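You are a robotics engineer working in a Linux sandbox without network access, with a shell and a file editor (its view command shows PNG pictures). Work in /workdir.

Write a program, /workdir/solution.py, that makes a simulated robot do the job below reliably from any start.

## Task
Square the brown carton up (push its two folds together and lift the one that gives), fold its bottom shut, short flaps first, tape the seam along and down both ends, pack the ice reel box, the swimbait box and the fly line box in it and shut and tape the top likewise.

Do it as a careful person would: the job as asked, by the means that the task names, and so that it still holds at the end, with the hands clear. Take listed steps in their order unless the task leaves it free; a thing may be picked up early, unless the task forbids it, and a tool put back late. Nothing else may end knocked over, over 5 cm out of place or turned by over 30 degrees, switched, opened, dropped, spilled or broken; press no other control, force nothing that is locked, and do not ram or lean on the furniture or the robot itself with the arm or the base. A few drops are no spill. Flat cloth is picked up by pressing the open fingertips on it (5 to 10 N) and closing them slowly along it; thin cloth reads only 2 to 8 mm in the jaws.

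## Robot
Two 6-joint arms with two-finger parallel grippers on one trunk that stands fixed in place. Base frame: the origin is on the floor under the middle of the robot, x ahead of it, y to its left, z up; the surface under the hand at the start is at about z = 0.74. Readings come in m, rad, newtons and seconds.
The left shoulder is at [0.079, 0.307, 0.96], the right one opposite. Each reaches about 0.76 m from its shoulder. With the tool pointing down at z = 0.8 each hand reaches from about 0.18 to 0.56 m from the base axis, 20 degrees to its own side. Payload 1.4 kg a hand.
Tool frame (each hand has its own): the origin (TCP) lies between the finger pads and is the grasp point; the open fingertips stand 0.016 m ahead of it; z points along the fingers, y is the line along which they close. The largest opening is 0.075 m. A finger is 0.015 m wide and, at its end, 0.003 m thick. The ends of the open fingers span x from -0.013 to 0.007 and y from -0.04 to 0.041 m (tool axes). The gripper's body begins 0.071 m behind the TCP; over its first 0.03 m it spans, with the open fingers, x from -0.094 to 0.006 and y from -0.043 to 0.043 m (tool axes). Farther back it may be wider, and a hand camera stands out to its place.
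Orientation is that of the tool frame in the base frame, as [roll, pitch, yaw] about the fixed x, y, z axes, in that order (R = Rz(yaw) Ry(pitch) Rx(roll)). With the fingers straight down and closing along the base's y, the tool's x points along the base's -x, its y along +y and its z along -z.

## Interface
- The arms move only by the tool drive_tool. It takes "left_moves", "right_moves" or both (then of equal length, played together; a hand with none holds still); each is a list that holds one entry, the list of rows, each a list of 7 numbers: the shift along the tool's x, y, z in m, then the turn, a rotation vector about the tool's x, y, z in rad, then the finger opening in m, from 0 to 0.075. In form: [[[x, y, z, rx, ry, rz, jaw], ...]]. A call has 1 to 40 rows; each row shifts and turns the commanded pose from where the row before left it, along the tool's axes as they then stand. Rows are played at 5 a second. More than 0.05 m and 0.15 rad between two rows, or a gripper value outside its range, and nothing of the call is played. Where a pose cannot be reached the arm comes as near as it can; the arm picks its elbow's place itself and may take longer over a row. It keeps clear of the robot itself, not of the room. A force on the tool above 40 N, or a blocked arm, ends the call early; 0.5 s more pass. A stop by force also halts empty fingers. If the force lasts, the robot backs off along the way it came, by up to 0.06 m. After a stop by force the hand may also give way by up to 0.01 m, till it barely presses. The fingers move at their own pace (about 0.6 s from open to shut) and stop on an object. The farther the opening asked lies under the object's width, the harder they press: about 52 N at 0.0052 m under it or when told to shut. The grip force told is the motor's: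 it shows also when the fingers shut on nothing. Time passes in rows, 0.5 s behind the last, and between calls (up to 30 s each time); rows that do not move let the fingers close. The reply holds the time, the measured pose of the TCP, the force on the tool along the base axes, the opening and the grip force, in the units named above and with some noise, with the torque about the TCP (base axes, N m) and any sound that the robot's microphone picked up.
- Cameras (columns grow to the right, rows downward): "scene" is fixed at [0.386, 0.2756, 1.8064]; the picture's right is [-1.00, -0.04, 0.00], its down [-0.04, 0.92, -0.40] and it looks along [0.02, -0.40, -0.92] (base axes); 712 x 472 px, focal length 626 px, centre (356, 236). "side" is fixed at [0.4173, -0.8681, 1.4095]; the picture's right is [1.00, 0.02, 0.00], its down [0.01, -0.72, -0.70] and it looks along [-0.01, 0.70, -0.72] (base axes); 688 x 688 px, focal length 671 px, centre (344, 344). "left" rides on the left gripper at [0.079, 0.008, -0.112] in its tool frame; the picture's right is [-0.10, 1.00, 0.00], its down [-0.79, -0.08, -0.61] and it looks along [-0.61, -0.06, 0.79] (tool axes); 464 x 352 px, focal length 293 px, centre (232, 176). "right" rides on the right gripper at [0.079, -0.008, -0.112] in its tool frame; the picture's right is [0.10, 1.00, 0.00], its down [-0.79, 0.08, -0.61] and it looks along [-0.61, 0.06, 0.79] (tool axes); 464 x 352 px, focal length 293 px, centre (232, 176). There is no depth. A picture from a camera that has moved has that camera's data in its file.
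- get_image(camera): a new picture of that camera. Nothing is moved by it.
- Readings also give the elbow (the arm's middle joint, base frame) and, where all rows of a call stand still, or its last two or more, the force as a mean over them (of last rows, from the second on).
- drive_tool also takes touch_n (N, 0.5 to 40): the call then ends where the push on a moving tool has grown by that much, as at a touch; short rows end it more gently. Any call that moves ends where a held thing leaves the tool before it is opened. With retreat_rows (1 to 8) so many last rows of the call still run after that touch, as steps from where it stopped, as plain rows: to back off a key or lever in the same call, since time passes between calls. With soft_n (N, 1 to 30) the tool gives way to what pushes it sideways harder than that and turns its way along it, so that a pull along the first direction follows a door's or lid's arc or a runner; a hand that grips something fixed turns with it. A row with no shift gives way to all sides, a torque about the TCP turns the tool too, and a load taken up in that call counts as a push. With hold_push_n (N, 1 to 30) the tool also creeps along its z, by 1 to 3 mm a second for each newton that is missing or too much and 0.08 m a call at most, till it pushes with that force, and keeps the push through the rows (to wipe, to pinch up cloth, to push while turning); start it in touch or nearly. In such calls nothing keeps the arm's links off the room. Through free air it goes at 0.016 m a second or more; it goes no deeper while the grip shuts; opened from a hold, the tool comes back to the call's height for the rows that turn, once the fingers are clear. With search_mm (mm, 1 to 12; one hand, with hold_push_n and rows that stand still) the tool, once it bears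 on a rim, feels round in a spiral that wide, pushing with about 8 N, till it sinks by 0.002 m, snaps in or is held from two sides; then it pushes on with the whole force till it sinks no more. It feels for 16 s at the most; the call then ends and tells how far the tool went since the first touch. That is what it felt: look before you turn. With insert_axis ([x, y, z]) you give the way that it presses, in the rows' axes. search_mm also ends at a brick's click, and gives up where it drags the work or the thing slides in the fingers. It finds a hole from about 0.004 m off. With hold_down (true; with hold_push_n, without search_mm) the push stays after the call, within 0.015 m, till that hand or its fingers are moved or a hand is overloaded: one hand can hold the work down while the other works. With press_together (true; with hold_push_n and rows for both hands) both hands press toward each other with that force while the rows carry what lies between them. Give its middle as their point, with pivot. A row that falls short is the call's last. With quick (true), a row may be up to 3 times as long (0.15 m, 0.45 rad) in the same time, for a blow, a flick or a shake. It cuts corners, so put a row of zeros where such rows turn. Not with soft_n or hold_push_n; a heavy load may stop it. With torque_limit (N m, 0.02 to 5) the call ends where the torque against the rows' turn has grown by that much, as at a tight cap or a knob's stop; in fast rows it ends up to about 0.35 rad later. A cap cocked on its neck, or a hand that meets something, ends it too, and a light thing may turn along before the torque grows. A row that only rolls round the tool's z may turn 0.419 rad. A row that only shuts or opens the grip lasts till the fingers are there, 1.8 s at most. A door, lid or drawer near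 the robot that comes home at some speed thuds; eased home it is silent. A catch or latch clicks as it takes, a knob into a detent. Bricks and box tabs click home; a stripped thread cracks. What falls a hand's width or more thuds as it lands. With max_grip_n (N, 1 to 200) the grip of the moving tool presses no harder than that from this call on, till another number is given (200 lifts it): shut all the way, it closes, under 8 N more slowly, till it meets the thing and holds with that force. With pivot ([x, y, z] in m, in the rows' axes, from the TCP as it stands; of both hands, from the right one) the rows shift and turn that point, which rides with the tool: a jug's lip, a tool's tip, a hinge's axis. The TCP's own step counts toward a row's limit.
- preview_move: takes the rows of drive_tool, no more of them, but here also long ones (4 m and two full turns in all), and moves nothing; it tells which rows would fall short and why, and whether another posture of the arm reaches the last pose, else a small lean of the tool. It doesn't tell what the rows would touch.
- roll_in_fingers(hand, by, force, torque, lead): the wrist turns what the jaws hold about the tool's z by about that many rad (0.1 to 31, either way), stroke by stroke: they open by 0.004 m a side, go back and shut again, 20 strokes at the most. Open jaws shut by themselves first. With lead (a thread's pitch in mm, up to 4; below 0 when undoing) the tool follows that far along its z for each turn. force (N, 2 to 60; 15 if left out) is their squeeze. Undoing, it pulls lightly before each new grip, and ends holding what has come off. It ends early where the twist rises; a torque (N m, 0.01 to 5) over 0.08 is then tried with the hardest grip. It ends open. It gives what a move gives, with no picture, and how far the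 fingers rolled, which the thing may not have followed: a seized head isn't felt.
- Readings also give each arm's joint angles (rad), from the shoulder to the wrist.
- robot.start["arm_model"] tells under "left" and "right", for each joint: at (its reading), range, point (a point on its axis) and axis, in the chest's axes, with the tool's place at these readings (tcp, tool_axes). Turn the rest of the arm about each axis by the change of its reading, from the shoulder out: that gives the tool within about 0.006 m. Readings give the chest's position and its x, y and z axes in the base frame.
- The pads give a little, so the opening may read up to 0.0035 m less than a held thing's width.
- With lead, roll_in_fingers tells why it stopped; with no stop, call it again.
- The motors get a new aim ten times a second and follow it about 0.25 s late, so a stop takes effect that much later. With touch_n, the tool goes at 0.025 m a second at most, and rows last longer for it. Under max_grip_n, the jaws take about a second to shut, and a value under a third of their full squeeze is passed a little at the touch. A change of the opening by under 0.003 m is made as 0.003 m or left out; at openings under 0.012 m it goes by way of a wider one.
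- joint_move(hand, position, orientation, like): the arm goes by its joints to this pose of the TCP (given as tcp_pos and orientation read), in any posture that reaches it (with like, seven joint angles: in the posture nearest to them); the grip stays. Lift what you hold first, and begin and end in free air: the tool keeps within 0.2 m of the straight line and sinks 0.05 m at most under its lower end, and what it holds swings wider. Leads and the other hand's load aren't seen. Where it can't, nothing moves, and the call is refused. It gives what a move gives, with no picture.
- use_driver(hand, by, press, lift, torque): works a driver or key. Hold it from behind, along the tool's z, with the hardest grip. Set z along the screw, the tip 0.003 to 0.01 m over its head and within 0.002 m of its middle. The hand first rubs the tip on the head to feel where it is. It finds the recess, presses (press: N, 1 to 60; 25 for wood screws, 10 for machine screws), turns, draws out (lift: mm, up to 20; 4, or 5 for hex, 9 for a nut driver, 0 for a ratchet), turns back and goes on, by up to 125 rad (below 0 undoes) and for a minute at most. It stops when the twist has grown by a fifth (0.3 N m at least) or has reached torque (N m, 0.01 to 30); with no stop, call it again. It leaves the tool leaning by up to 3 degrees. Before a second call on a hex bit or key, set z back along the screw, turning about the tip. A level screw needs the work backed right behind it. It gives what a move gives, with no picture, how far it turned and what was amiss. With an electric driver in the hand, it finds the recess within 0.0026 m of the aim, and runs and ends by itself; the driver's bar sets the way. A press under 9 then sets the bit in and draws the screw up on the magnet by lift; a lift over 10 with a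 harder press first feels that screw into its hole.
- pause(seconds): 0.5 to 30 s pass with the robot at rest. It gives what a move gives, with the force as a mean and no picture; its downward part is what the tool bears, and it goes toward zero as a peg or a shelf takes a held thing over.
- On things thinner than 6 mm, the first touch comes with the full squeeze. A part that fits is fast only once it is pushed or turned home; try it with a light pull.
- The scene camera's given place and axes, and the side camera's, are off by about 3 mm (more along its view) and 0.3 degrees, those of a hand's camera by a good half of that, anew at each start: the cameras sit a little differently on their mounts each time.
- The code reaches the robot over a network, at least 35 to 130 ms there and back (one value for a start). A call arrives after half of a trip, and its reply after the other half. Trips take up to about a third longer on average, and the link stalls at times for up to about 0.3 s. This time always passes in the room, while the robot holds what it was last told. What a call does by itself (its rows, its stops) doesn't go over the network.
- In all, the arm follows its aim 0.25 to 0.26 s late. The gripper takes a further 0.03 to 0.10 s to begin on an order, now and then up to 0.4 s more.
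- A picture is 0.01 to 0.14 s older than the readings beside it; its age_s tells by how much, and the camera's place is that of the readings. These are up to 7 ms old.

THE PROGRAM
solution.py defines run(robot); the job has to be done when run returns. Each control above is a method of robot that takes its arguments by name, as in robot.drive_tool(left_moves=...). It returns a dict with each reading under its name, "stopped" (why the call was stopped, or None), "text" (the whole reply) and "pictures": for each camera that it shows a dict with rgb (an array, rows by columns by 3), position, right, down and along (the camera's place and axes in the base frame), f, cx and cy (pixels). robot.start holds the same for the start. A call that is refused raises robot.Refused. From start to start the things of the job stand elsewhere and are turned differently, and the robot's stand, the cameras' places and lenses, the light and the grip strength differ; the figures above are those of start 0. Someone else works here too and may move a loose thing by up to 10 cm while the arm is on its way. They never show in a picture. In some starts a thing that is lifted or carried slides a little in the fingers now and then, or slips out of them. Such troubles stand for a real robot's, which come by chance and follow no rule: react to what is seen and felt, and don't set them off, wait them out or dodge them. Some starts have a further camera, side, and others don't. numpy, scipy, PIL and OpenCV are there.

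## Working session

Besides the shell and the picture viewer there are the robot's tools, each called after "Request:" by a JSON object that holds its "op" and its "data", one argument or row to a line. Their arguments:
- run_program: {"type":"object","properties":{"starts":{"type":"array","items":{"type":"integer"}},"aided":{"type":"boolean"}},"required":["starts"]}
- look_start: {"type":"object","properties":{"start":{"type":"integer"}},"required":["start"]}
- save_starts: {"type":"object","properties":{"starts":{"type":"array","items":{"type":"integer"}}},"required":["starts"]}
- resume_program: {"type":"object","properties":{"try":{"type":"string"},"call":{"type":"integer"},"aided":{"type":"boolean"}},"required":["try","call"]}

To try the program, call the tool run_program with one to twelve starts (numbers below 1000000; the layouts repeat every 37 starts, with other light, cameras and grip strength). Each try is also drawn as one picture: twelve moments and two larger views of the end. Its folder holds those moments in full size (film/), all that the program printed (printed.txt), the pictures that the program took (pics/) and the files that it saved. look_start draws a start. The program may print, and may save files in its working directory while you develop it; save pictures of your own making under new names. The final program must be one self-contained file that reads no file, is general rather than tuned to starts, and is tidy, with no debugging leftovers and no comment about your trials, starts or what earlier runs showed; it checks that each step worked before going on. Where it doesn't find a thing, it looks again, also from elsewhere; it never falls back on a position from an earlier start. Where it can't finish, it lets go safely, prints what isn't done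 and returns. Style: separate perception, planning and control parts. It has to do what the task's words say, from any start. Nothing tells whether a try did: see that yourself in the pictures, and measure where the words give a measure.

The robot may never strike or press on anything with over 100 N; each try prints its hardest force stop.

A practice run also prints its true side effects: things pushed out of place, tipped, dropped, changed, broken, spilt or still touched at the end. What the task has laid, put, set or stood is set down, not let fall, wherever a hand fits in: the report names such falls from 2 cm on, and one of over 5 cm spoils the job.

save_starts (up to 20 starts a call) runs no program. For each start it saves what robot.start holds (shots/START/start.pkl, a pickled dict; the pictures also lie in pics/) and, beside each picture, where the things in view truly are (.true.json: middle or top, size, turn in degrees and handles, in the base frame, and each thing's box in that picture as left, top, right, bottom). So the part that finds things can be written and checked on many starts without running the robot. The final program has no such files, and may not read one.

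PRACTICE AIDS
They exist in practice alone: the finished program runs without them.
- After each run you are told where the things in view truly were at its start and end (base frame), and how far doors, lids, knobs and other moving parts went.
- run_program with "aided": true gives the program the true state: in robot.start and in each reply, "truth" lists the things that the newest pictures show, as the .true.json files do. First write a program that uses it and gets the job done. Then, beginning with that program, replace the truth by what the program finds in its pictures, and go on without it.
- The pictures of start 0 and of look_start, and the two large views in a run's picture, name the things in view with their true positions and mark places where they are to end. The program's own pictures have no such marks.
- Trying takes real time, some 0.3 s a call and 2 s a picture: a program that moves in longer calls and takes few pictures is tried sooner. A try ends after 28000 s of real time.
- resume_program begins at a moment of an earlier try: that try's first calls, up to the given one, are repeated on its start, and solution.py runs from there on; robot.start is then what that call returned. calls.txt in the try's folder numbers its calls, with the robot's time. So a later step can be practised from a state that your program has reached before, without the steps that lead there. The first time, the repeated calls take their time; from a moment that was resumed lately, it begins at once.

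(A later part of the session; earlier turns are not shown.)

```bash
cd /workdir; cat src/45* src/46* src/47* src/48*
```

```text
# ----------------------------------------------------------------------------------------------
# Planning: moving and turning the squared carton
# ----------------------------------------------------------------------------------------------

PINCH_OPENING = 0.03


def carry_way(thing, goal, lift, count=9):
    """Poses from where a thing is to a goal, a little over the table all the way."""
    return shifted(thing.resting(between(thing.frame, goal, np.linspace(0, 1, count))), lift * Z)


def way_room(scene, carton, way):
    """How far the carton stays from other things and from the robot's body."""
    hull = at(carton, pose()).hull()
    points = apply(way, hull.rim(0, 0.04)).reshape(-1, 3)
    return clearance(with_radii(points, np.zeros(len(points))), scene.blocks(CARTON) + TRUNK)


def pinches(carton):
    """Tool poses in the carton's frame that pinch an upper flap; and their worth as to the carton itself."""
    turn, camera, along, depth = grid(np.arange(-60, 61, 10) * DEG, vec(-1, 1), np.linspace(-1, 1, 7), vec(0, 0.012))
    axes = tool_axes(swung(-X, Y, turn), camera[:, None] * swung(Y, X, turn))
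    alone, grips, scores = at(carton, pose()), [], []
    for index in range(4):
        board = carton.solids[3 * index + 1]
        spots = depth[:, None] * X + along[:, None] * (board.half[1] - 0.022) * Y
        tools = board.frame @ placed(TIP, axes, spots)
        finger = FINGER_BALLS + (0, PINCH_OPENING / 2, 0, 0)
        fingers = moved_balls(tools, np.vstack([finger, finger * (1, -1, 1, 1)]))
        room = np.minimum(clearance(fingers, alone.without_flap(index)),
                          clearance(moved_balls(tools, PALM_BALLS), alone.blocks()))
        grips.append(tools)
        scores.append(np.minimum(PER_METRE * room + 0.05, AMPLE) - 0.03 * np.abs(along) - 2 * depth)
    grips, scores = np.concatenate(grips), np.concatenate(scores)
    return grips[scores > 0.1], scores[scores > 0.1]


def plan_pinch(scene, goals, lift):
    """A hand, its grip on an upper flap, and the carton's way to one of the goals; the first goals are preferred."""
    carton = scene.carton
    grips, fits = pinches(carton)
    back = pose((0, 0, -0.05))
    blocks, plans = scene.blocks(CARTON) + [TABLE_BLOCK], []
    for hand in HANDS:
        first = worth(hand, [carton.frame @ grips @ back, carton.frame @ grips], PINCH_OPENING, blocks, score=fits)
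        held, first = grips[first > LEAST], first[first > LEAST]
        for rank, goal in enumerate(goals if len(held) else ()):
            way = carry_way(carton, goal, lift)
            room = way_room(scene, carton, way) - min(way_room(scene, carton, way[:1]) - 0.01, 0)
            tools = np.concatenate([way[::2, None] @ held, [goal @ held @ back]])
            score = worth(hand, tools, 0.01, blocks, score=np.minimum(first, PER_METRE * room))
            for frame, moment in zip(way[::2], tools):
                links = arm_balls(hand, moment, 0)[:, LINKS]
                score = np.minimum(score, PER_METRE * clearance(links, [at(carton, frame).hull()]))
            plans.append((score.max() - 0.002 * rank, hand, held[score.argmax()], np.concatenate([way, goal[None]])))
    return plans[best(vec(0, *[plan[0] for plan in plans]), "move the carton") - 1]


def palms(end):
    """Tool poses in the carton's frame that set both open fingertips on an end wall; and the point that touches."""
    round_about, slant, camera = grid(np.arange(0, 360, 10) * DEG, np.arange(15, 66, 10) * DEG, vec(-1, 1))
    leaning = swung(Y, Z, round_about)
    points = np.where(camera[:, None] > 0, TIP_TOE, TIP_HEEL)
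    axes = tool_axes(-swung(end, leaning, slant), -camera[:, None] * leaning)
    return placed(points, axes, end * (INSIDE[0] / 2 + BOARD)), points


def plan_squeeze(scene, goals, force=6):
    """Strokes in which both hands take the carton between them by its end walls and carry it to one of the goals."""
    carton, plans = scene.carton, []
    blocks = scene.blocks(CARTON) + [TABLE_BLOCK]
    ends = {hand: X * SIDE[hand] * np.sign(carton.frame[1, 0]) for hand in HANDS}
    grips, points, first = {}, {}, {}
    for hand, end in ends.items():
        tools, touching = palms(end)
        score = worth(hand, [carton.frame @ shifted(tools, 0.025 * end)], OPEN, blocks + [carton.hull()])
        body = moved_balls(tools, PALM_BALLS)
        keep = (score > LEAST) & (clearance(body, [at(carton, pose()).hull()]) > 0.008)
        grips[hand], points[hand], first[hand] = tools[keep], touching[keep], score[keep]
    for rank, goal in enumerate(goals if all(map(len, grips.values())) else ()):
        way = np.concatenate([carton.frame[None], carry_way(carton, goal, 0.02), goal[None]])
        room = PER_METRE * way_room(scene, carton, way[2:])
        tools = {hand: np.concatenate([way[1::2, None] @ shifted(grips[hand], -0.008 * end),
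                                       [goal @ shifted(grips[hand], 0.025 * end)]]) for hand, end in ends.items()}
        scores = {hand: worth(hand, tools[hand], OPEN, blocks, score=np.minimum(first[hand], room)) for hand in HANDS}
        plans.append((min(score.max() for score in scores.values()) - 0.002 * rank, way,
                      {hand: scores[hand].argmax() for hand in HANDS}))
    score, way, picks = plans[best(vec(0, *[plan[0] for plan in plans]), "turn the carton over") - 1]
    way = np.concatenate([way[:1], way[:1], way, way[-1:], way[-1:]])
    off, firm = np.zeros((len(way), 1)), np.ones((len(way), 1))
    off[[0, -1]], firm[[0, 1, -2, -1]] = 0.025, 0
    return [Stroke(hand, way @ shifted(grips[hand][picks[hand]], off * end), -force * firm * (way[:, :3, :3] @ end),
                   points[hand][picks[hand]], score) for hand, end in ends.items()], way[-1]


# ----------------------------------------------------------------------------------------------
# Planning: picking boxes up, setting them aside and packing them
# ----------------------------------------------------------------------------------------------

HOVER = 0.055
FLOOR = -0.045
WORK_AREA = Block(pose((0.36, -0.18, TABLE)), (0.44, 0.66, 0.2))
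# The ends of the carton stay free, so that the short flaps can be creased deep into it.
PACKING = {"ice reel box": upright(vec(0, 0.031, FLOOR), 0),
           "fly line box": upright(vec(0, -0.032, FLOOR), 0),
           "swimbait box": upright(vec(0, 0, FLOOR + 0.039), SHUT)}


def width_in(box, grip):
    return 2 * np.abs(grip[:3, 1]) @ box.solids[0].half


def box_grips(box):
    """Tool poses in a box's frame that take it by two upright faces, and how much speaks against each."""
    half, up = box.solids[0].half, np.rint(box.frame[2, :3])
    tilt, camera, along = grid(np.arange(-60, 61, 5) * DEG, vec(-1, 1), vec(-0.6, -0.3, 0, 0.3, 0.6))
    grips, costs = [], []
    for closing in np.eye(3):
        if closing @ up == 0 and closing @ half < 0.03:
            length = cross(up, closing)
            axes = tool_axes(swung(-up, length, tilt), camera[:, None] * swung(length, up, tilt))
            spots = along[:, None] * length * half + (np.abs(up) @ half - 0.023) * up
            grips.append(placed(TIP, axes, spots))
            costs.append(0.12 * np.abs(along) + 0.03 * np.abs(tilt))
    return np.concatenate(grips), np.concatenate(costs)


def picks(scene, name, hand):
    """The grips with which a hand can take a box where it lies, and their worth."""
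    box = scene.things[name]
    grips, costs = box_grips(box)
    tools = box.frame @ grips
    score = worth(hand, [tools, shifted(tools, HOVER * Z)], OPEN, scene.blocks(name), slack=0.004)
    palms = arm_balls(hand, tools, OPEN)[:, PALM]
    score = np.minimum(score, PER_METRE * clearance(palms, [TABLE_BLOCK] + box.blocks()))
    keep = (score > LEAST) & (clearance(arm_balls(hand, tools, OPEN), [TABLE_BLOCK]) > 0.002)
    return grips[keep], score[keep], costs[keep]


def parking_spots(scene, name, keep_free):
    """Poses for a box in easy reach of the left hand, away from other things and from some blocks."""
    box = scene.things[name]
    frames = scattered(box.frame, spots_in((0.24, 0.56), (0.1, 0.45), 0.025), np.arange(0, 360, 30) * DEG)
    rim = apply(frames, box.solids[0].rim(0, 0.03))
    points = with_radii(rim, np.zeros(rim.shape[1]))
    room = np.min([clearance(points, scene.blocks(name)) - 0.03, clearance(points, keep_free),
                   scene.inland(rim).min(axis=1) - 0.015], axis=0)
    reach = np.linalg.norm(frames[:, :2, 3] - ARM_BASE["left"][:2], axis=1)
    score = 2 * np.minimum(room, 0.02) - np.maximum(np.abs(reach - 0.33) - 0.07, 0) - 0.15 * gap(frames, box.frame)[0]
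    order = np.argsort(-score)
    return frames[order[room[order] > 0][:72]]


def plan_transfer(scene, name, goals):
    """A hand, its grip on a box and one of the goals, for a move across the table."""
    plans = []
    for hand in HANDS:
        grips, first, costs = picks(scene, name, hand)
        for rank, goal in enumerate(goals if len(grips) else ()):
            tools = goal @ grips
            score = worth(hand, [tools, shifted(tools, HOVER * Z)], OPEN, scene.blocks(name), score=first)
            rating = np.where(score > LEAST, 1 + np.minimum(score, 0.25) - costs - 0.0005 * rank, 0)
            plans.append((rating.max(), hand, grips[rating.argmax()], goal))
    return plans[best(vec(0, *[plan[0] for plan in plans]), "move the " + name) - 1][1:]


def plan_pull(scene, name):
    """A stroke that presses on a box which is out of a good grip's reach, and draws it nearer."""
    box = scene.things[name]
    top = box.frame[:3, 3] * (1, 1, 2) - TABLE * Z
    hand = max(HANDS, key=lambda h: SIDE[h] * (top[1] + 0.12))
    axes = attitudes(range(0, 61, 10), 20)
    home = heading(ARM_BASE[hand] - top)
    ways = [0.12 * swung(X, Y, home + turn * DEG) for turn in (0, -20, 20, -40, 40, -60, 60)]
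    rim = apply(box.frame, box.solids[0].rim(0, 0.03))
    rooms = [clearance(with_radii((rim + vec(0.3, 0.6, 1)[:, None, None] * way).reshape(-1, 3), np.zeros(3 * len(rim))),
                       scene.blocks(name)) for way in ways]
    spots = top + np.linspace(0, 1, 4)[:, None] * ways[np.argmax(np.minimum(rooms, 0.02))]
    tools = [placed(TIP, axes, spot) for spot in (spots[0] + 0.03 * Z, spots[0], spots[-1])]
    score = worth(hand, tools, 0, scene.blocks(name) + [TABLE_BLOCK]) - 0.2 * np.abs(axes[:, 2, 1])
    return pressed_along(hand, axes[best(score, "reach the " + name)], spots, 4)


def packing_way(carton, box, lean, half_turn):
    """The box's poses from over the carton down to its place; it leans so that the hand keeps off the wall."""
    spot = PACKING[box.name]
    attitude = rot(-heading(box.frame[:3, :3] @ longest_level_axis(box)) * Z) @ box.frame[:3, :3]
    axes = rot(lean * np.sign(spot[1, 3]) * X) @ spot[:3, :3] @ rot(half_turn * np.pi * Z) @ attitude
    goal = pose(spot[:3, 3] - (box.corners() @ axes.T)[:, 2].min() * Z, axes)
    over = crease(Y)[2] + FLAP + 0.015 - spot[2, 3]
    return carton.frame @ shifted(goal, np.array([over * Z - 0.5 * spot[1, 3] * Y, 0.055 * Z, 0 * Z]))


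def longest_level_axis(box):
    return X if abs(box.frame[2, 0]) < 0.7 else Y


def plan_packing(scene, name):
    """A hand, its grip on a box, and the box's way down into the carton."""
    carton, box, plans = scene.carton, scene.things[name], []
    blocks = scene.blocks(CARTON, *ITEMS) + carton.blocks()
    for hand in HANDS:
        grips, first, costs = picks(scene, name, hand)
        leans = vec(5, 8, 11) * DEG if PACKING[name][1, 3] else [0]
        for lean, half_turn in itertools.product(leans if len(grips) else (), (0, 1)):
            way = packing_way(carton, box, lean, half_turn)
            tools = np.concatenate([way, [between(way[0], way[1], 0.5)]])[:, None] @ grips
            score = worth(hand, tools, width_in(box, grips[0]) + 0.006, blocks, slack=0.004, score=first)
            rating = np.where(score > LEAST, 1 + np.minimum(score, 0.25) - 0.3 * costs - 0.3 * lean, 0)
            plans.append((rating.max(), hand, grips[rating.argmax()], way))
    return plans[best(vec(0, *[plan[0] for plan in plans]), "pack the " + name) - 1]


# ----------------------------------------------------------------------------------------------
# Planning: taking the tape gun up and laying it down. It is the right hand's tool
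# ----------------------------------------------------------------------------------------------

GUN_OPENING, GUN_HOVER = 0.055, 0.06


def gun_grip(camera, along, rake):
    """Tool poses in the gun's frame that take the handle from the hub's side; camera is 1 where that is at the nose."""
    camera, along = np.asarray(camera)[..., None], np.asarray(along)[..., None]
    return pose(along * X + HANDLE[1] * Y - 0.008 * Z, tool_axes(swung(-Z, X, rake), camera * swung(X, Z, rake)))


def gun_grips():
    """All grips on the handle that keep off the roll, and how much speaks against each."""
    camera, along, rake = grid(vec(-1, 1), vec(-0.115, -0.09, -0.075, -0.045), np.arange(-40, 41, 10) * DEG)
    grips = gun_grip(camera, along, rake)
    hand = np.vstack([FINGER_BALLS + (0, GUN_OPENING / 2, 0, 0), PALM_BALLS])
    keep = clearance(moved_balls(grips, hand), tape_gun().solids[1:]) > 0.002
    return grips[keep], (np.abs(along + 0.045) + 0.05 * np.abs(rake))[keep]


def gun_worth(scene, frames, grips):
    """The worth of taking or leaving the gun at these poses with these grips."""
    tools = (frames @ grips).reshape(-1, 4, 4)
    score = worth("right", [tools, shifted(tools, GUN_HOVER * Z)], GUN_OPENING, scene.blocks(GUN))
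    return np.where(clearance(arm_balls("right", tools, GUN_OPENING), [TABLE_BLOCK]) > -0.001, score, 0)


def gun_spots(scene, frames, room):
    """Those poses at which the gun lies on the table and clear of other things."""
    balls = moved_balls(frames, scene.things[GUN].load(pose()))
    free = clearance(balls, scene.blocks(GUN) + TRUNK) > room
    return frames[free & (scene.inland(apply(frames, [ROLL, ROLLER, HANDLE])).min(axis=1) > 0.01)]


def gun_stands(scene, home, grip):
    """Poses beside the work from which the gun can be taken with this grip, the best first."""
    spots = spots_in((0.27, 0.56), (-0.62, -0.39), 0.025)
    frames = gun_spots(scene, scattered(home, spots, np.arange(0, 101, 12) * DEG), 0.03)
    distance, angle = gap(frames, home)
    score = gun_worth(scene, frames, grip)
    rating = np.minimum(score, 0.22) - 0.3 * distance - 0.03 * angle - np.maximum(frames[:, 1, 3] + 0.46, 0)
    order = np.argsort(-rating)
    return frames[order[score[order] > 2 * LEAST][:60]]


def plan_gun_shift(scene, goals):
    """A grip with which the gun can be taken where it is and laid down at one of the goals; and that goal."""
    grips, costs = gun_grips()
    score = np.minimum(gun_worth(scene, scene.things[GUN].frame, grips),
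                       gun_worth(scene, goals[:, None], grips).reshape(len(goals), len(grips)))
    rating = 1 + np.minimum(score, 0.2) - costs - 0.001 * np.arange(len(goals))[:, None]
    goal, grip = best(np.append(np.where(score > LEAST, rating, 0), np.zeros((1, len(grips))), axis=0), "move the " + GUN)
    return grips[grip], goals[goal]


# ----------------------------------------------------------------------------------------------
# Planning: taping. The roller goes up the end wall at +x, along the seam and down the other end wall.
# It presses only on the faces and rounds the corners freely; the left hand holds the carton meanwhile
# ----------------------------------------------------------------------------------------------

ON_END, ON_TOP = INSIDE[0] / 2 + BOARD + ROLLER_RADIUS, LID + ROLLER_RADIUS
END_PUSH, TOP_PUSH, HOLD_PUSH = 6.5, 10, 17
TAPE_END, OVER_FLAPS, OVER_TOP = -0.005, 0.07, 0.035


def roller_legs(first, last):
    """The roller's x and z, the gun's slope in degrees and the push along x and z; first and last are slopes."""
    return {
        "start": [(ON_END + 0.03, TAPE_END, first, 0, 0), (ON_END, TAPE_END, first, 0, 0),
                  (ON_END, TAPE_END, first, -END_PUSH, 0), (ON_END, 0.038, first, -END_PUSH, 0),
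                  (ON_END, 0.038, first, 0, 0), (0.135, 0.06, first, 0, 0), (0.13, 0.073, -88, 0, 1),
                  (0.104, 0.074, -82, -1, 0), (0.102, ON_TOP, -82, -1, 0), (0.102, ON_TOP, -82, 0, -TOP_PUSH),
                  (0.04, ON_TOP, -78, -1, -TOP_PUSH)],
        "seam": [(-0.03, ON_TOP, -65, -1, -TOP_PUSH), (-0.102, ON_TOP, -50, -1, -TOP_PUSH),
                 (-0.102, ON_TOP, -50, -1, 0), (-0.108, 0.07, -48, -1, 0), (-0.134, 0.068, last, -1, 0),
                 (-0.137, 0.04, last, 0, -1)],
        "end": [(-ON_END, 0.04, last, 0, -1), (-ON_END, 0.04, last, END_PUSH, -1),
                (-ON_END, TAPE_END, last, END_PUSH, -1)],
        "cut": [(-ON_END, TAPE_END, -48, END_PUSH, 0), (-ON_END - 0.005, TAPE_END - 0.002, -60, END_PUSH, 0),
                (-ON_END - 0.005, TAPE_END - 0.002, -60, 0, 0), (-ON_END - 0.035, TAPE_END + 0.01, -60, 0, 0)],
    }


def roller_stroke(carton, grip, leg):
    x, z, slope, *push = np.array(leg, float).T
    ahead, up = swung(X, Z, slope * DEG), swung(Z, -X, slope * DEG)
    guns = placed(ROLLER, np.stack([ahead, up, cross(ahead, up)], axis=-1), np.column_stack([x, 0 * x, z]))
    forces = np.column_stack([push[0], 0 * x, push[1]]) @ carton.frame[:3, :3].T
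    return Stroke("right", carton.frame @ guns @ grip, forces, apply(inverse(grip), ROLLER))


class Hold:
    """Candidate poses in which a point of the left hand's fingers lies on a spot of the shut carton's top."""

    def __init__(self, scene, axes, spots, opening, hover, costs=0):
        self.points = np.where(axes[:, 2:, 0] > 0, TIP_HEEL, TIP_TOE)
        self.tools = scene.carton.frame @ placed(self.points, axes, spots + LID * Z)
        score = worth("left", [self.tools, shifted(self.tools, hover * Z)], opening, scene.blocks(CARTON, GUN))
        balls = arm_balls("left", self.tools, opening)
        body = clearance(balls[:, PALM.start:], [scene.carton.folded(range(4), SHUT).hull()])
        self.score = np.minimum(score, PER_METRE * (body - 0.004)) - costs
        self.good = np.argsort(-self.score)[:np.clip(np.sum(self.score > 0), 1, 250)]
        self.balls = balls[self.good]

    def beside(self, other_arm):
        """The worth, pose and touching point of the best candidate, given all that the other arm sweeps."""
        score = np.minimum(self.score[self.good], apart(self.balls, other_arm))
        score += 0.05 * self.score[self.good]
        return score.max(), self.tools[self.good[score.argmax()]], self.points[self.good[score.argmax()]]


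def seam_hold(scene):
    """The open fingers stand astride the seam, so that each closes one long flap."""
    tilt, camera, along = grid(np.arange(0, 71, 5) * DEG, vec(-1, 1), vec(-0.075, -0.06, -0.045))
    axes = tool_axes(swung(-Z, X, tilt), camera[:, None] * swung(X, Z, tilt))
    return Hold(scene, axes, along[:, None] * X, 0.05, OVER_FLAPS)


def top_hold(scene):
    """The shut fingers press on the top, so that the carton does not slide away from the roller."""
    axes = attitudes(range(10, 71, 15), 30)
    pick, x, y = grid(np.arange(len(axes)), vec(-0.03, 0, 0.03, 0.06), vec(0, 0.035, 0.055))
    return Hold(scene, axes[pick], np.column_stack([x, y, 0 * x]), 0, OVER_TOP, 0.4 * y + 0.3 * np.abs(x))


class Taping:
    """The grip on the gun, its slopes at both ends and the left hand's two holds, for the carton as it stands."""

    def __init__(self, scene, grips=None):
        self.carton, self.load = scene.carton, scene.things[GUN].load
        self.blocks = scene.blocks(CARTON, GUN) + [TABLE_BLOCK]
        grips = gun_grip(np.ones(4), np.full(4, -0.045), vec(0, 10, 20, 30) * DEG) if grips is None else grips
        holds, plans = (seam_hold(scene), top_hold(scene)), []
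        for grip in grips:
            start = max((self.rated(grip, first, 0, ["start"], holds[0]) for first in (-86, -92, -100)),
                        key=lambda plan: plan[0])
            end = max((self.rated(grip, 0, last, ["end", "cut"], holds[1]) for last in (-40, -35, -30)),
                      key=lambda plan: plan[0] + 0.003 * plan[2])
            rest = self.rated(grip, 0, end[2], ["seam"])[0]
            plans.append((min(start[0], end[0], rest) + 0.05 * (start[0] + end[0]), grip, start, end))
        self.worth, self.grip, start, end = plans[best(vec(*[plan[0] for plan in plans]), "tape the seam")]
        self.legs, self.holds = roller_legs(start[1], end[2]), (start[3], end[3])

    def rated(self, grip, first, last, names, hold=None):
        legs = roller_legs(first, last)
        tools = roller_stroke(self.carton, grip, sum((legs[name] for name in names), [])).tools
        score = worth("right", tools[:, None], 0.022, self.blocks, self.load(grip))[0]
        if hold is None or score < LEAST:
            return score, first, last, None
        swept = arm_balls("right", tools[[0, len(tools) // 2, -1]], 0.022, self.load(grip)[::2])
        held, *touch = hold.beside(swept[:, PALM.start:].reshape(-1, 4))
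        return min(score, held), first, last, touch

    def stroke(self, name):
        return roller_stroke(self.carton, self.grip, self.legs[name])

    def pressed(self, index, heights, pushes):
        """A stroke of the left hand through some heights over one of its holds."""
        tool, point = self.holds[index]
        return Stroke("left", shifted(tool, vec(*heights)[:, None] * Z), -vec(*pushes)[:, None] * Z, point)
```

```bash
cd /workdir; cat src/49* src/60* src/62*
```

```text
# ----------------------------------------------------------------------------------------------
# Planning: the places on the table at which both arms can do each part of the work
# ----------------------------------------------------------------------------------------------

SQUARING_PLACE = upright(vec(0.41, -0.06, TABLE), -105 * DEG)
TAPING_PLACE = upright(vec(0.425, -0.19, TABLE), -45 * DEG)
TURNING_PLACE = upright(vec(0.39, -0.05, TABLE), -90 * DEG)
PACKING_PLACE = upright(vec(0.33, 0.05, TABLE), -60 * DEG)


def around(place, shift, turn):
    """Places near one, the nearest first."""
    steps = np.linspace(-1, 1, 9)
    x, y, yaw = grid(shift * steps, shift * steps, turn * steps[::2])
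    order = np.argsort(np.hypot(x, y) + 0.15 * np.abs(yaw), kind="stable")
    return shifted(place @ upright(vec(0, 0, 0), yaw), np.column_stack([x, y, 0 * x]))[order]


def free_places(scene, carton, places, attitude=np.eye(3), room=0.025):
    """The carton's poses at those places where it has the table under it and keeps clear of other things."""
    frames = carton.resting(places @ pose(axes=attitude))
    rim = apply(frames, at(carton, pose()).hull().rim(0, 0.03))
    free = clearance(with_radii(rim, np.zeros(rim.shape[1])), scene.blocks(CARTON) + TRUNK) > room
    return frames[free & (scene.inland(rim).min(axis=1) > -0.015)]


def either_way(frames):
    """Each pose and its half turn about the vertical."""
    return np.array([frame @ upright(vec(0, 0, 0), turn) for frame in frames for turn in (0, np.pi)])


def taping_places(scene):
    return free_places(scene.without(*ITEMS), Carton(0), around(TAPING_PLACE, 0.06, 10 * DEG))


def packing_places(scene):
    return free_places(scene, Carton(0, lower=[SHUT] * 4), around(PACKING_PLACE, 0.08, 30 * DEG), room=0.012)


def plan_stand_up(scene):
    """The pinch that stands a lying carton on its far end, at the taping place if it can."""
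    places = taping_places(scene)
    nearby = free_places(scene, Carton(0), around(shifted(TAPING_PLACE, (-0.04, 0.05, 0)), 0.04, 40 * DEG))
    goals = either_way(np.concatenate([places[:1], places[3:20:8], nearby[::40]]))
    return plan_pinch(scene, [scene.carton.resting(goal) for goal in goals], 0.02)


def plan_roll(scene):
    """The squeeze that rolls the carton a quarter turn away from the robot, on its way to standing open end up."""
    carton = scene.carton
    places = around(TURNING_PLACE, 0.04, 10 * DEG)
    if carton.frame[2, 2] < -0.7:
        return plan_squeeze(scene, free_places(scene, carton, places, rot(SHUT * X))[:60:4])
    return plan_squeeze(scene, np.concatenate([packing_places(scene)[:40:8], free_places(scene, carton, places)[:60:4]]))


def squaring_worths(scene, places):
    """How good these places are for squaring the carton: in reach, on the table and clear of the other things."""
    room, support = flat_room(scene, places)
    return np.min([Squaring(places, FLAT).worth(scene.blocks(CARTON)), 20 * room, 10 * support + 0.1], axis=0)


def stand_up_worth(scene, place):
    try:
        return plan_stand_up(scene.having(Carton(0, frame=lying(place, SHUT))))[0]
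    except Mishap:
        return 0


def plan_squaring_place(scene):
    """Where to square the carton, so that it is also handy for standing it up; and the worth of that place."""
    places = around(SQUARING_PLACE, 0.06, 8 * DEG)
    score = squaring_worths(scene, places)
    distance, angle = gap(places, SQUARING_PLACE)
    plans = []
    for index in np.argsort(distance + 0.15 * angle - np.minimum(score, 0.22))[:12]:
        plans.append((places[index], min(score[index], stand_up_worth(scene, places[index]) + 0.02)))
        if plans[-1][1] > 0.2:
            break
    return max(plans, key=lambda plan: plan[1])


# ----------------------------------------------------------------------------------------------
# Control: the arms
# ----------------------------------------------------------------------------------------------

ROW_TIME, MOST_ROWS = 0.2, 40


def thinned(start, path, shift, turn):
    """Few of a way's poses, with about this shift or turn between them."""
    poses = np.array([start, *path])
    distance, angle = gap(poses[:-1], poses[1:])
    cost = np.append(0, np.cumsum(np.maximum(np.maximum(distance / shift, angle / turn), 1e-6)))
    places = np.interp(np.linspace(0, cost[-1], int(np.ceil(1.05 * cost[-1])) + 1)[1:], cost, np.arange(len(poses)))
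    return [between(poses[k], poses[k + 1], place - k)
            for place, k in zip(places, np.minimum(places.astype(int), len(poses) - 2))]


class Rig:
    """The robot, driven by the true poses of its hands."""

    def __init__(self, robot, scene):
        self.robot, self.scene, self.reading = robot, scene, robot.start
        self.calibration = Calibration(robot.start)
        self.sent = {hand: read_pose(robot.start, hand) for hand in HANDS}
        self.openings = dict.fromkeys(HANDS, OPEN)
        self.held = {}
        self.heard = []
        eyes = [picture["position"] for camera, picture in robot.start["pictures"].items() if camera not in HANDS]
        self.rests = {hand: plan_rest(hand, eyes) for hand in HANDS}

    def at(self, hand):
        return self.calibration.true(hand, read_pose(self.reading, hand))

    def gap(self, hand):
        return self.reading[hand + "_finger_gap"]

    def force(self, hand):
        return np.array(self.reading[hand + "_contact_force"])

    def load(self, hand):
        if hand in self.held:
            name, grip = self.held[hand]
            return self.scene.things[name].load(grip)

    def balls(self, hand):
        return arm_balls(hand, self.at(hand), self.gap(hand), self.load(hand))

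    def view(self, camera, picture=None):
        picture = picture or self.robot.get_image(camera=camera)["pictures"][camera]
        return View(camera, picture, self.calibration, [arm_balls(h, self.at(h), self.gap(h)) for h in HANDS])

    def bearing(self, hand, tools):
        """The poses to aim at, so that a heavy load does not pull the hand down from these."""
        name, grip = self.held.get(hand, (None, None))
        return pressing(hand, tools, GUN_WEIGHT * Z, apply(inverse(grip), GUN_WEIGHT_POINT)) if name == GUN else tools

    def follow(self, paths, speed=0.1, spin=0.6, still=0, **options):
        """Move hands together through equally many poses each. Gives whether a wanted touch has ended the move."""
        aims = {hand: np.concatenate([[self.sent[hand]], self.calibration.read(hand, self.bearing(hand, np.array(path)))])
                for hand, path in paths.items()}
        distance, angle = np.max([gap(path[:-1], path[1:]) for path in aims.values()], axis=0)
        counts = np.ceil(np.maximum(distance / speed, angle / spin) / ROW_TIME - 0.02).astype(int)
        steps = [(k, (n + 1) / count) for k, count in enumerate(counts) for n in range(count)]
        steps += [(len(counts) - 1, 1)] * max(still, not steps)
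        for first in range(0, len(steps), MOST_ROWS):
            moves = {}
            for hand, path in aims.items():
                rows = []
                for k, share in steps[first:first + MOST_ROWS]:
                    aim = between(path[k], path[k + 1], share)
                    step, self.sent[hand] = inverse(self.sent[hand]) @ aim, aim
                    rows.append([float(value) for value in (*step[:3, 3], *rotvec_of(step), self.openings[hand])])
                moves[hand + "_moves"] = [rows]
            trouble = self.call(self.robot.drive_tool, **moves, **options)
            if trouble:
                self.sent.update({hand: read_pose(self.reading, hand) for hand in paths})
                if "touch_n" in options and "touch" in trouble:
                    return True
                raise Mishap(trouble)
        return False

    def call(self, control, **arguments):
        """Gives what has cut the call short, if anything."""
        try:
            self.reading = control(**arguments)
        except self.robot.Refused as refusal:
            return "refused: " + str(refusal)
        lines = self.reading["text"].split("\n")
        self.heard += [line for line in lines if line.startswith("heard")]
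        if self.reading["stopped"]:
            self.sent = {hand: read_pose(self.reading, hand) for hand in HANDS}
        return self.reading["stopped"] or next((line for line in lines if "out of reach" in line), None)

    def play(self, *strokes, **manner):
        return self.follow({stroke.hand: stroke.aims() for stroke in strokes}, **manner)

    def pause(self, seconds):
        self.call(self.robot.pause, seconds=seconds)

    def set_fingers(self, hand, opening, force=200, rows=4):
        self.openings[hand] = opening
        trouble = self.call(self.robot.drive_tool, max_grip_n=force,
                            **{hand + "_moves": [[[0.0] * 6 + [float(opening)]] * rows]})
        if trouble:
            raise Mishap(trouble)

    def room(self, hand, opening):
        """The clearance of an arm from everything else, as a function of its tool's poses."""
        load, other = self.load(hand), self.balls(OTHER[hand])
        blocks = self.scene.blocks(*[name for name, _ in self.held.values()]) + [TABLE_BLOCK]

        def room(tools):
            balls = arm_balls(hand, tools, opening, load)
            return np.min([clearance(balls, blocks), own_room(balls), spacing(balls, other) - 0.03], axis=0)

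        return room

    def travel(self, hand, goal, opening=None):
        """Take a hand through free air to a pose; the other arm makes way if it has to."""
        opening = self.openings[hand] if opening is None else opening
        self.make_way(hand, [goal])
        room = self.room(hand, self.gap(hand) if hand in self.held else max(opening, self.gap(hand)))
        path = free_path(hand, self.at(hand), goal, room)
        if path is None:
            raise Mishap(f"the {hand} arm finds no free way")
        self.openings[hand] = opening
        speed, spin = (0.16, 0.55) if hand in self.held else (0.24, 0.72)
        self.follow({hand: thinned(self.at(hand), path, speed * ROW_TIME, spin * ROW_TIME)}, speed, spin, still=1)
        distance, angle = gap(self.sent[hand], read_pose(self.reading, hand))
        if hand not in self.held and (distance > 0.004 or angle > 2 * DEG):
            self.sent[hand] = read_pose(self.reading, hand)
            self.follow({hand: [goal]}, still=1)

    def make_way(self, hand, tools):
        """Draw the other arm back if it is idle and near any of these poses."""
        other = OTHER[hand]
        near = spacing(arm_balls(hand, np.array(tools), OPEN, self.load(hand)), self.balls(other)).min() < 0.06
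        if near and other not in self.held and not self.resting(other):
            self.rest(other)

    def resting(self, hand):
        return gap(self.at(hand), self.rests[hand])[0] < 0.03

    def rest(self, *hands):
        for hand in hands:
            if not self.resting(hand):
                self.travel(hand, self.rests[hand])

    def withdraw(self, hand):
        """Back out of whatever the hand has stopped in."""
        self.sent[hand] = read_pose(self.reading, hand)
        if self.room(hand, self.gap(hand))(self.at(hand)) < 0.02:
            scene = self.scene.without(*[name for name, _ in self.held.values()])
            way = plan_withdrawal(scene, hand, self.at(hand), self.gap(hand), self.balls(OTHER[hand]), self.load(hand))
            self.follow({hand: [way]}, 0.06)


# ----------------------------------------------------------------------------------------------
# Control: taking pictures and keeping the scene up to date
# ----------------------------------------------------------------------------------------------

SEARCH_SPOTS = (("right", 0.43, -0.5), ("left", 0.45, 0.2), ("left", 0.62, 0.1), ("right", 0.45, -0.2),
                ("left", 0.3, 0.1), ("right", 0.3, -0.45), ("left", 0.45, 0.38), ("right", 0.55, -0.62),
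                ("right", 0.65, -0.2))
SURE, FAIR, FEW_POINTS = 0.7, 0.35, 25


class Lost(Exception):
    """A thing is nowhere to be seen."""


class Lookout:
    def __init__(self, rig):
        self.rig, self.scene = rig, rig.scene
        self.fixed = [camera for camera in rig.calibration.cameras if camera not in HANDS]

    def views(self, *hands):
        """New pictures from the fixed cameras and from these hands where they are."""
        return [self.rig.view(camera) for camera in self.fixed + list(hands)]

    def look(self, hand, points, **wishes):
        """Take a hand's camera to where it sees the points."""
        rig = self.rig
        rig.travel(hand, plan_look(self.scene, hand, rig.calibration.mounts[hand], rig.at(hand), rig.balls(OTHER[hand]),
                                   points, **wishes))
        return rig.view(hand)

    def look_over(self, hand, x, y):
        return self.look(hand, np.column_stack(grid(x + vec(-0.12, 0, 0.12), y + vec(-0.13, 0, 0.13), [TABLE])),
                         distance=0.4)

    def survey(self):
        """Calibrate hands and cameras on the flat carton, and find everything."""
        rig, scene = self.rig, self.scene
        scene.put(at(Thing(LEAFLET, {}, [Block(pose((0.8, -0.1, 0.88)), (0.56, 1.0, 0.3))]), pose()))
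        views = [rig.view(camera, picture) for camera, picture in rig.reading["pictures"].items()]
        rig.rest(*HANDS)
        views += self.views()
        flat = Carton(frame=lying(upright(TABLE * Z, -SHUT), FLAT))
        for spots in np.array_split(np.arange(len(SEARCH_SPOTS)), 4):
            views += [self.look_over(*SEARCH_SPOTS[k]) for k in spots[:2]]
            rough = [view for view in views if view.camera not in HANDS]
            fits = [refined(rough, guess, TRUNK) for guess in guesses(views, flat, [flat.frame[:3, :3]])]
            scene.put(max(fits, key=lambda fit: fit.merit).thing)
            for hand in HANDS:
                rig.rest(OTHER[hand])
                earlier = []
                for _ in range(5):
                    views.append(self.look(hand, scene.carton.hull().rim(0, 0.13), unlike=earlier, distance=0.36))
                    earlier.append(rig.at(hand))
            rig.rest(*HANDS)
            if rig.calibration.fit(views, scene.carton, TRUNK + PLINTHS).share > FAIR:
                break
        else:
            raise Lost(CARTON)
        scene.put(right_way_round(views, scene.carton))
        scene.table = find_table(views)
        del scene.things[LEAFLET]
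        for thing in [leaflet(), tape_gun(), *map(item, ITEMS)]:
            scene.put(self.search(thing, [np.eye(3)], views))

    def search(self, thing, attitudes, views):
        """Find a thing anywhere; where these views don't show it, look from elsewhere."""
        fair = 0.6 * FAIR if thing.name == LEAFLET else FAIR
        for hand, x, y in [(None, 0, 0), *SEARCH_SPOTS]:
            if hand in self.rig.held:
                continue
            if hand:
                views = views + [self.look_over(hand, x, y)] + self.views()
            fit = find(views, thing, attitudes, self.scene.hiding(thing.name))
            if fit.hits >= FEW_POINTS and fit.share >= fair:
                return fit.thing
        raise Lost(thing.name)

    def locate(self, name, views):
        """Correct a thing's pose by these views, or find it anew if it is not there."""
        thing, hiding = self.scene.things[name], self.scene.hiding(name)
        fit = refined(views, thing, hiding)
        if fit.shown < FEW_POINTS:
            return thing
        if fit.share < SURE:
            fit = max(fit, find(views, thing, [thing.frame[:3, :3]], hiding), key=lambda other: other.merit)
        found = fit.thing if fit.share >= FAIR else self.search(thing, resting_attitudes(thing), views)
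        self.scene.put(nearest_twin(found, thing.frame))
        return self.scene.things[name]

    def inspect(self, name, hands=None):
        """Locate a thing with a hand's camera brought to look at it."""
        thing = self.scene.things[name]
        points = apply(thing.frame, thing.corners())
        hands = hands or [max(set(HANDS) - set(self.rig.held), key=lambda hand: SIDE[hand] * points[:, 1].mean())]
        return self.locate(name, [self.look(hand, points) for hand in hands] + self.views())

    def inspect_flaps(self, hand):
        carton = self.scene.carton
        points = apply(carton.frame, np.column_stack(grid((-0.11, 0, 0.11), (-0.07, 0.07), [LID])))
        return self.locate(CARTON, [self.look(hand, points, facing=Z, distance=0.26)] + self.views())

    def inspect_tape(self):
        carton, views = self.scene.carton, []
        for hand, end in (("right", X), ("left", -X)):
            points = apply(carton.frame, [ON_END * end + LID * Z, ON_END * end - 0.01 * Z, LID * Z])
            views.append(self.look(hand, points, facing=carton.frame[:3, :3] @ unit(end + 0.6 * Z), distance=0.26))
        self.locate(CARTON, views + self.views())
        return True
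```

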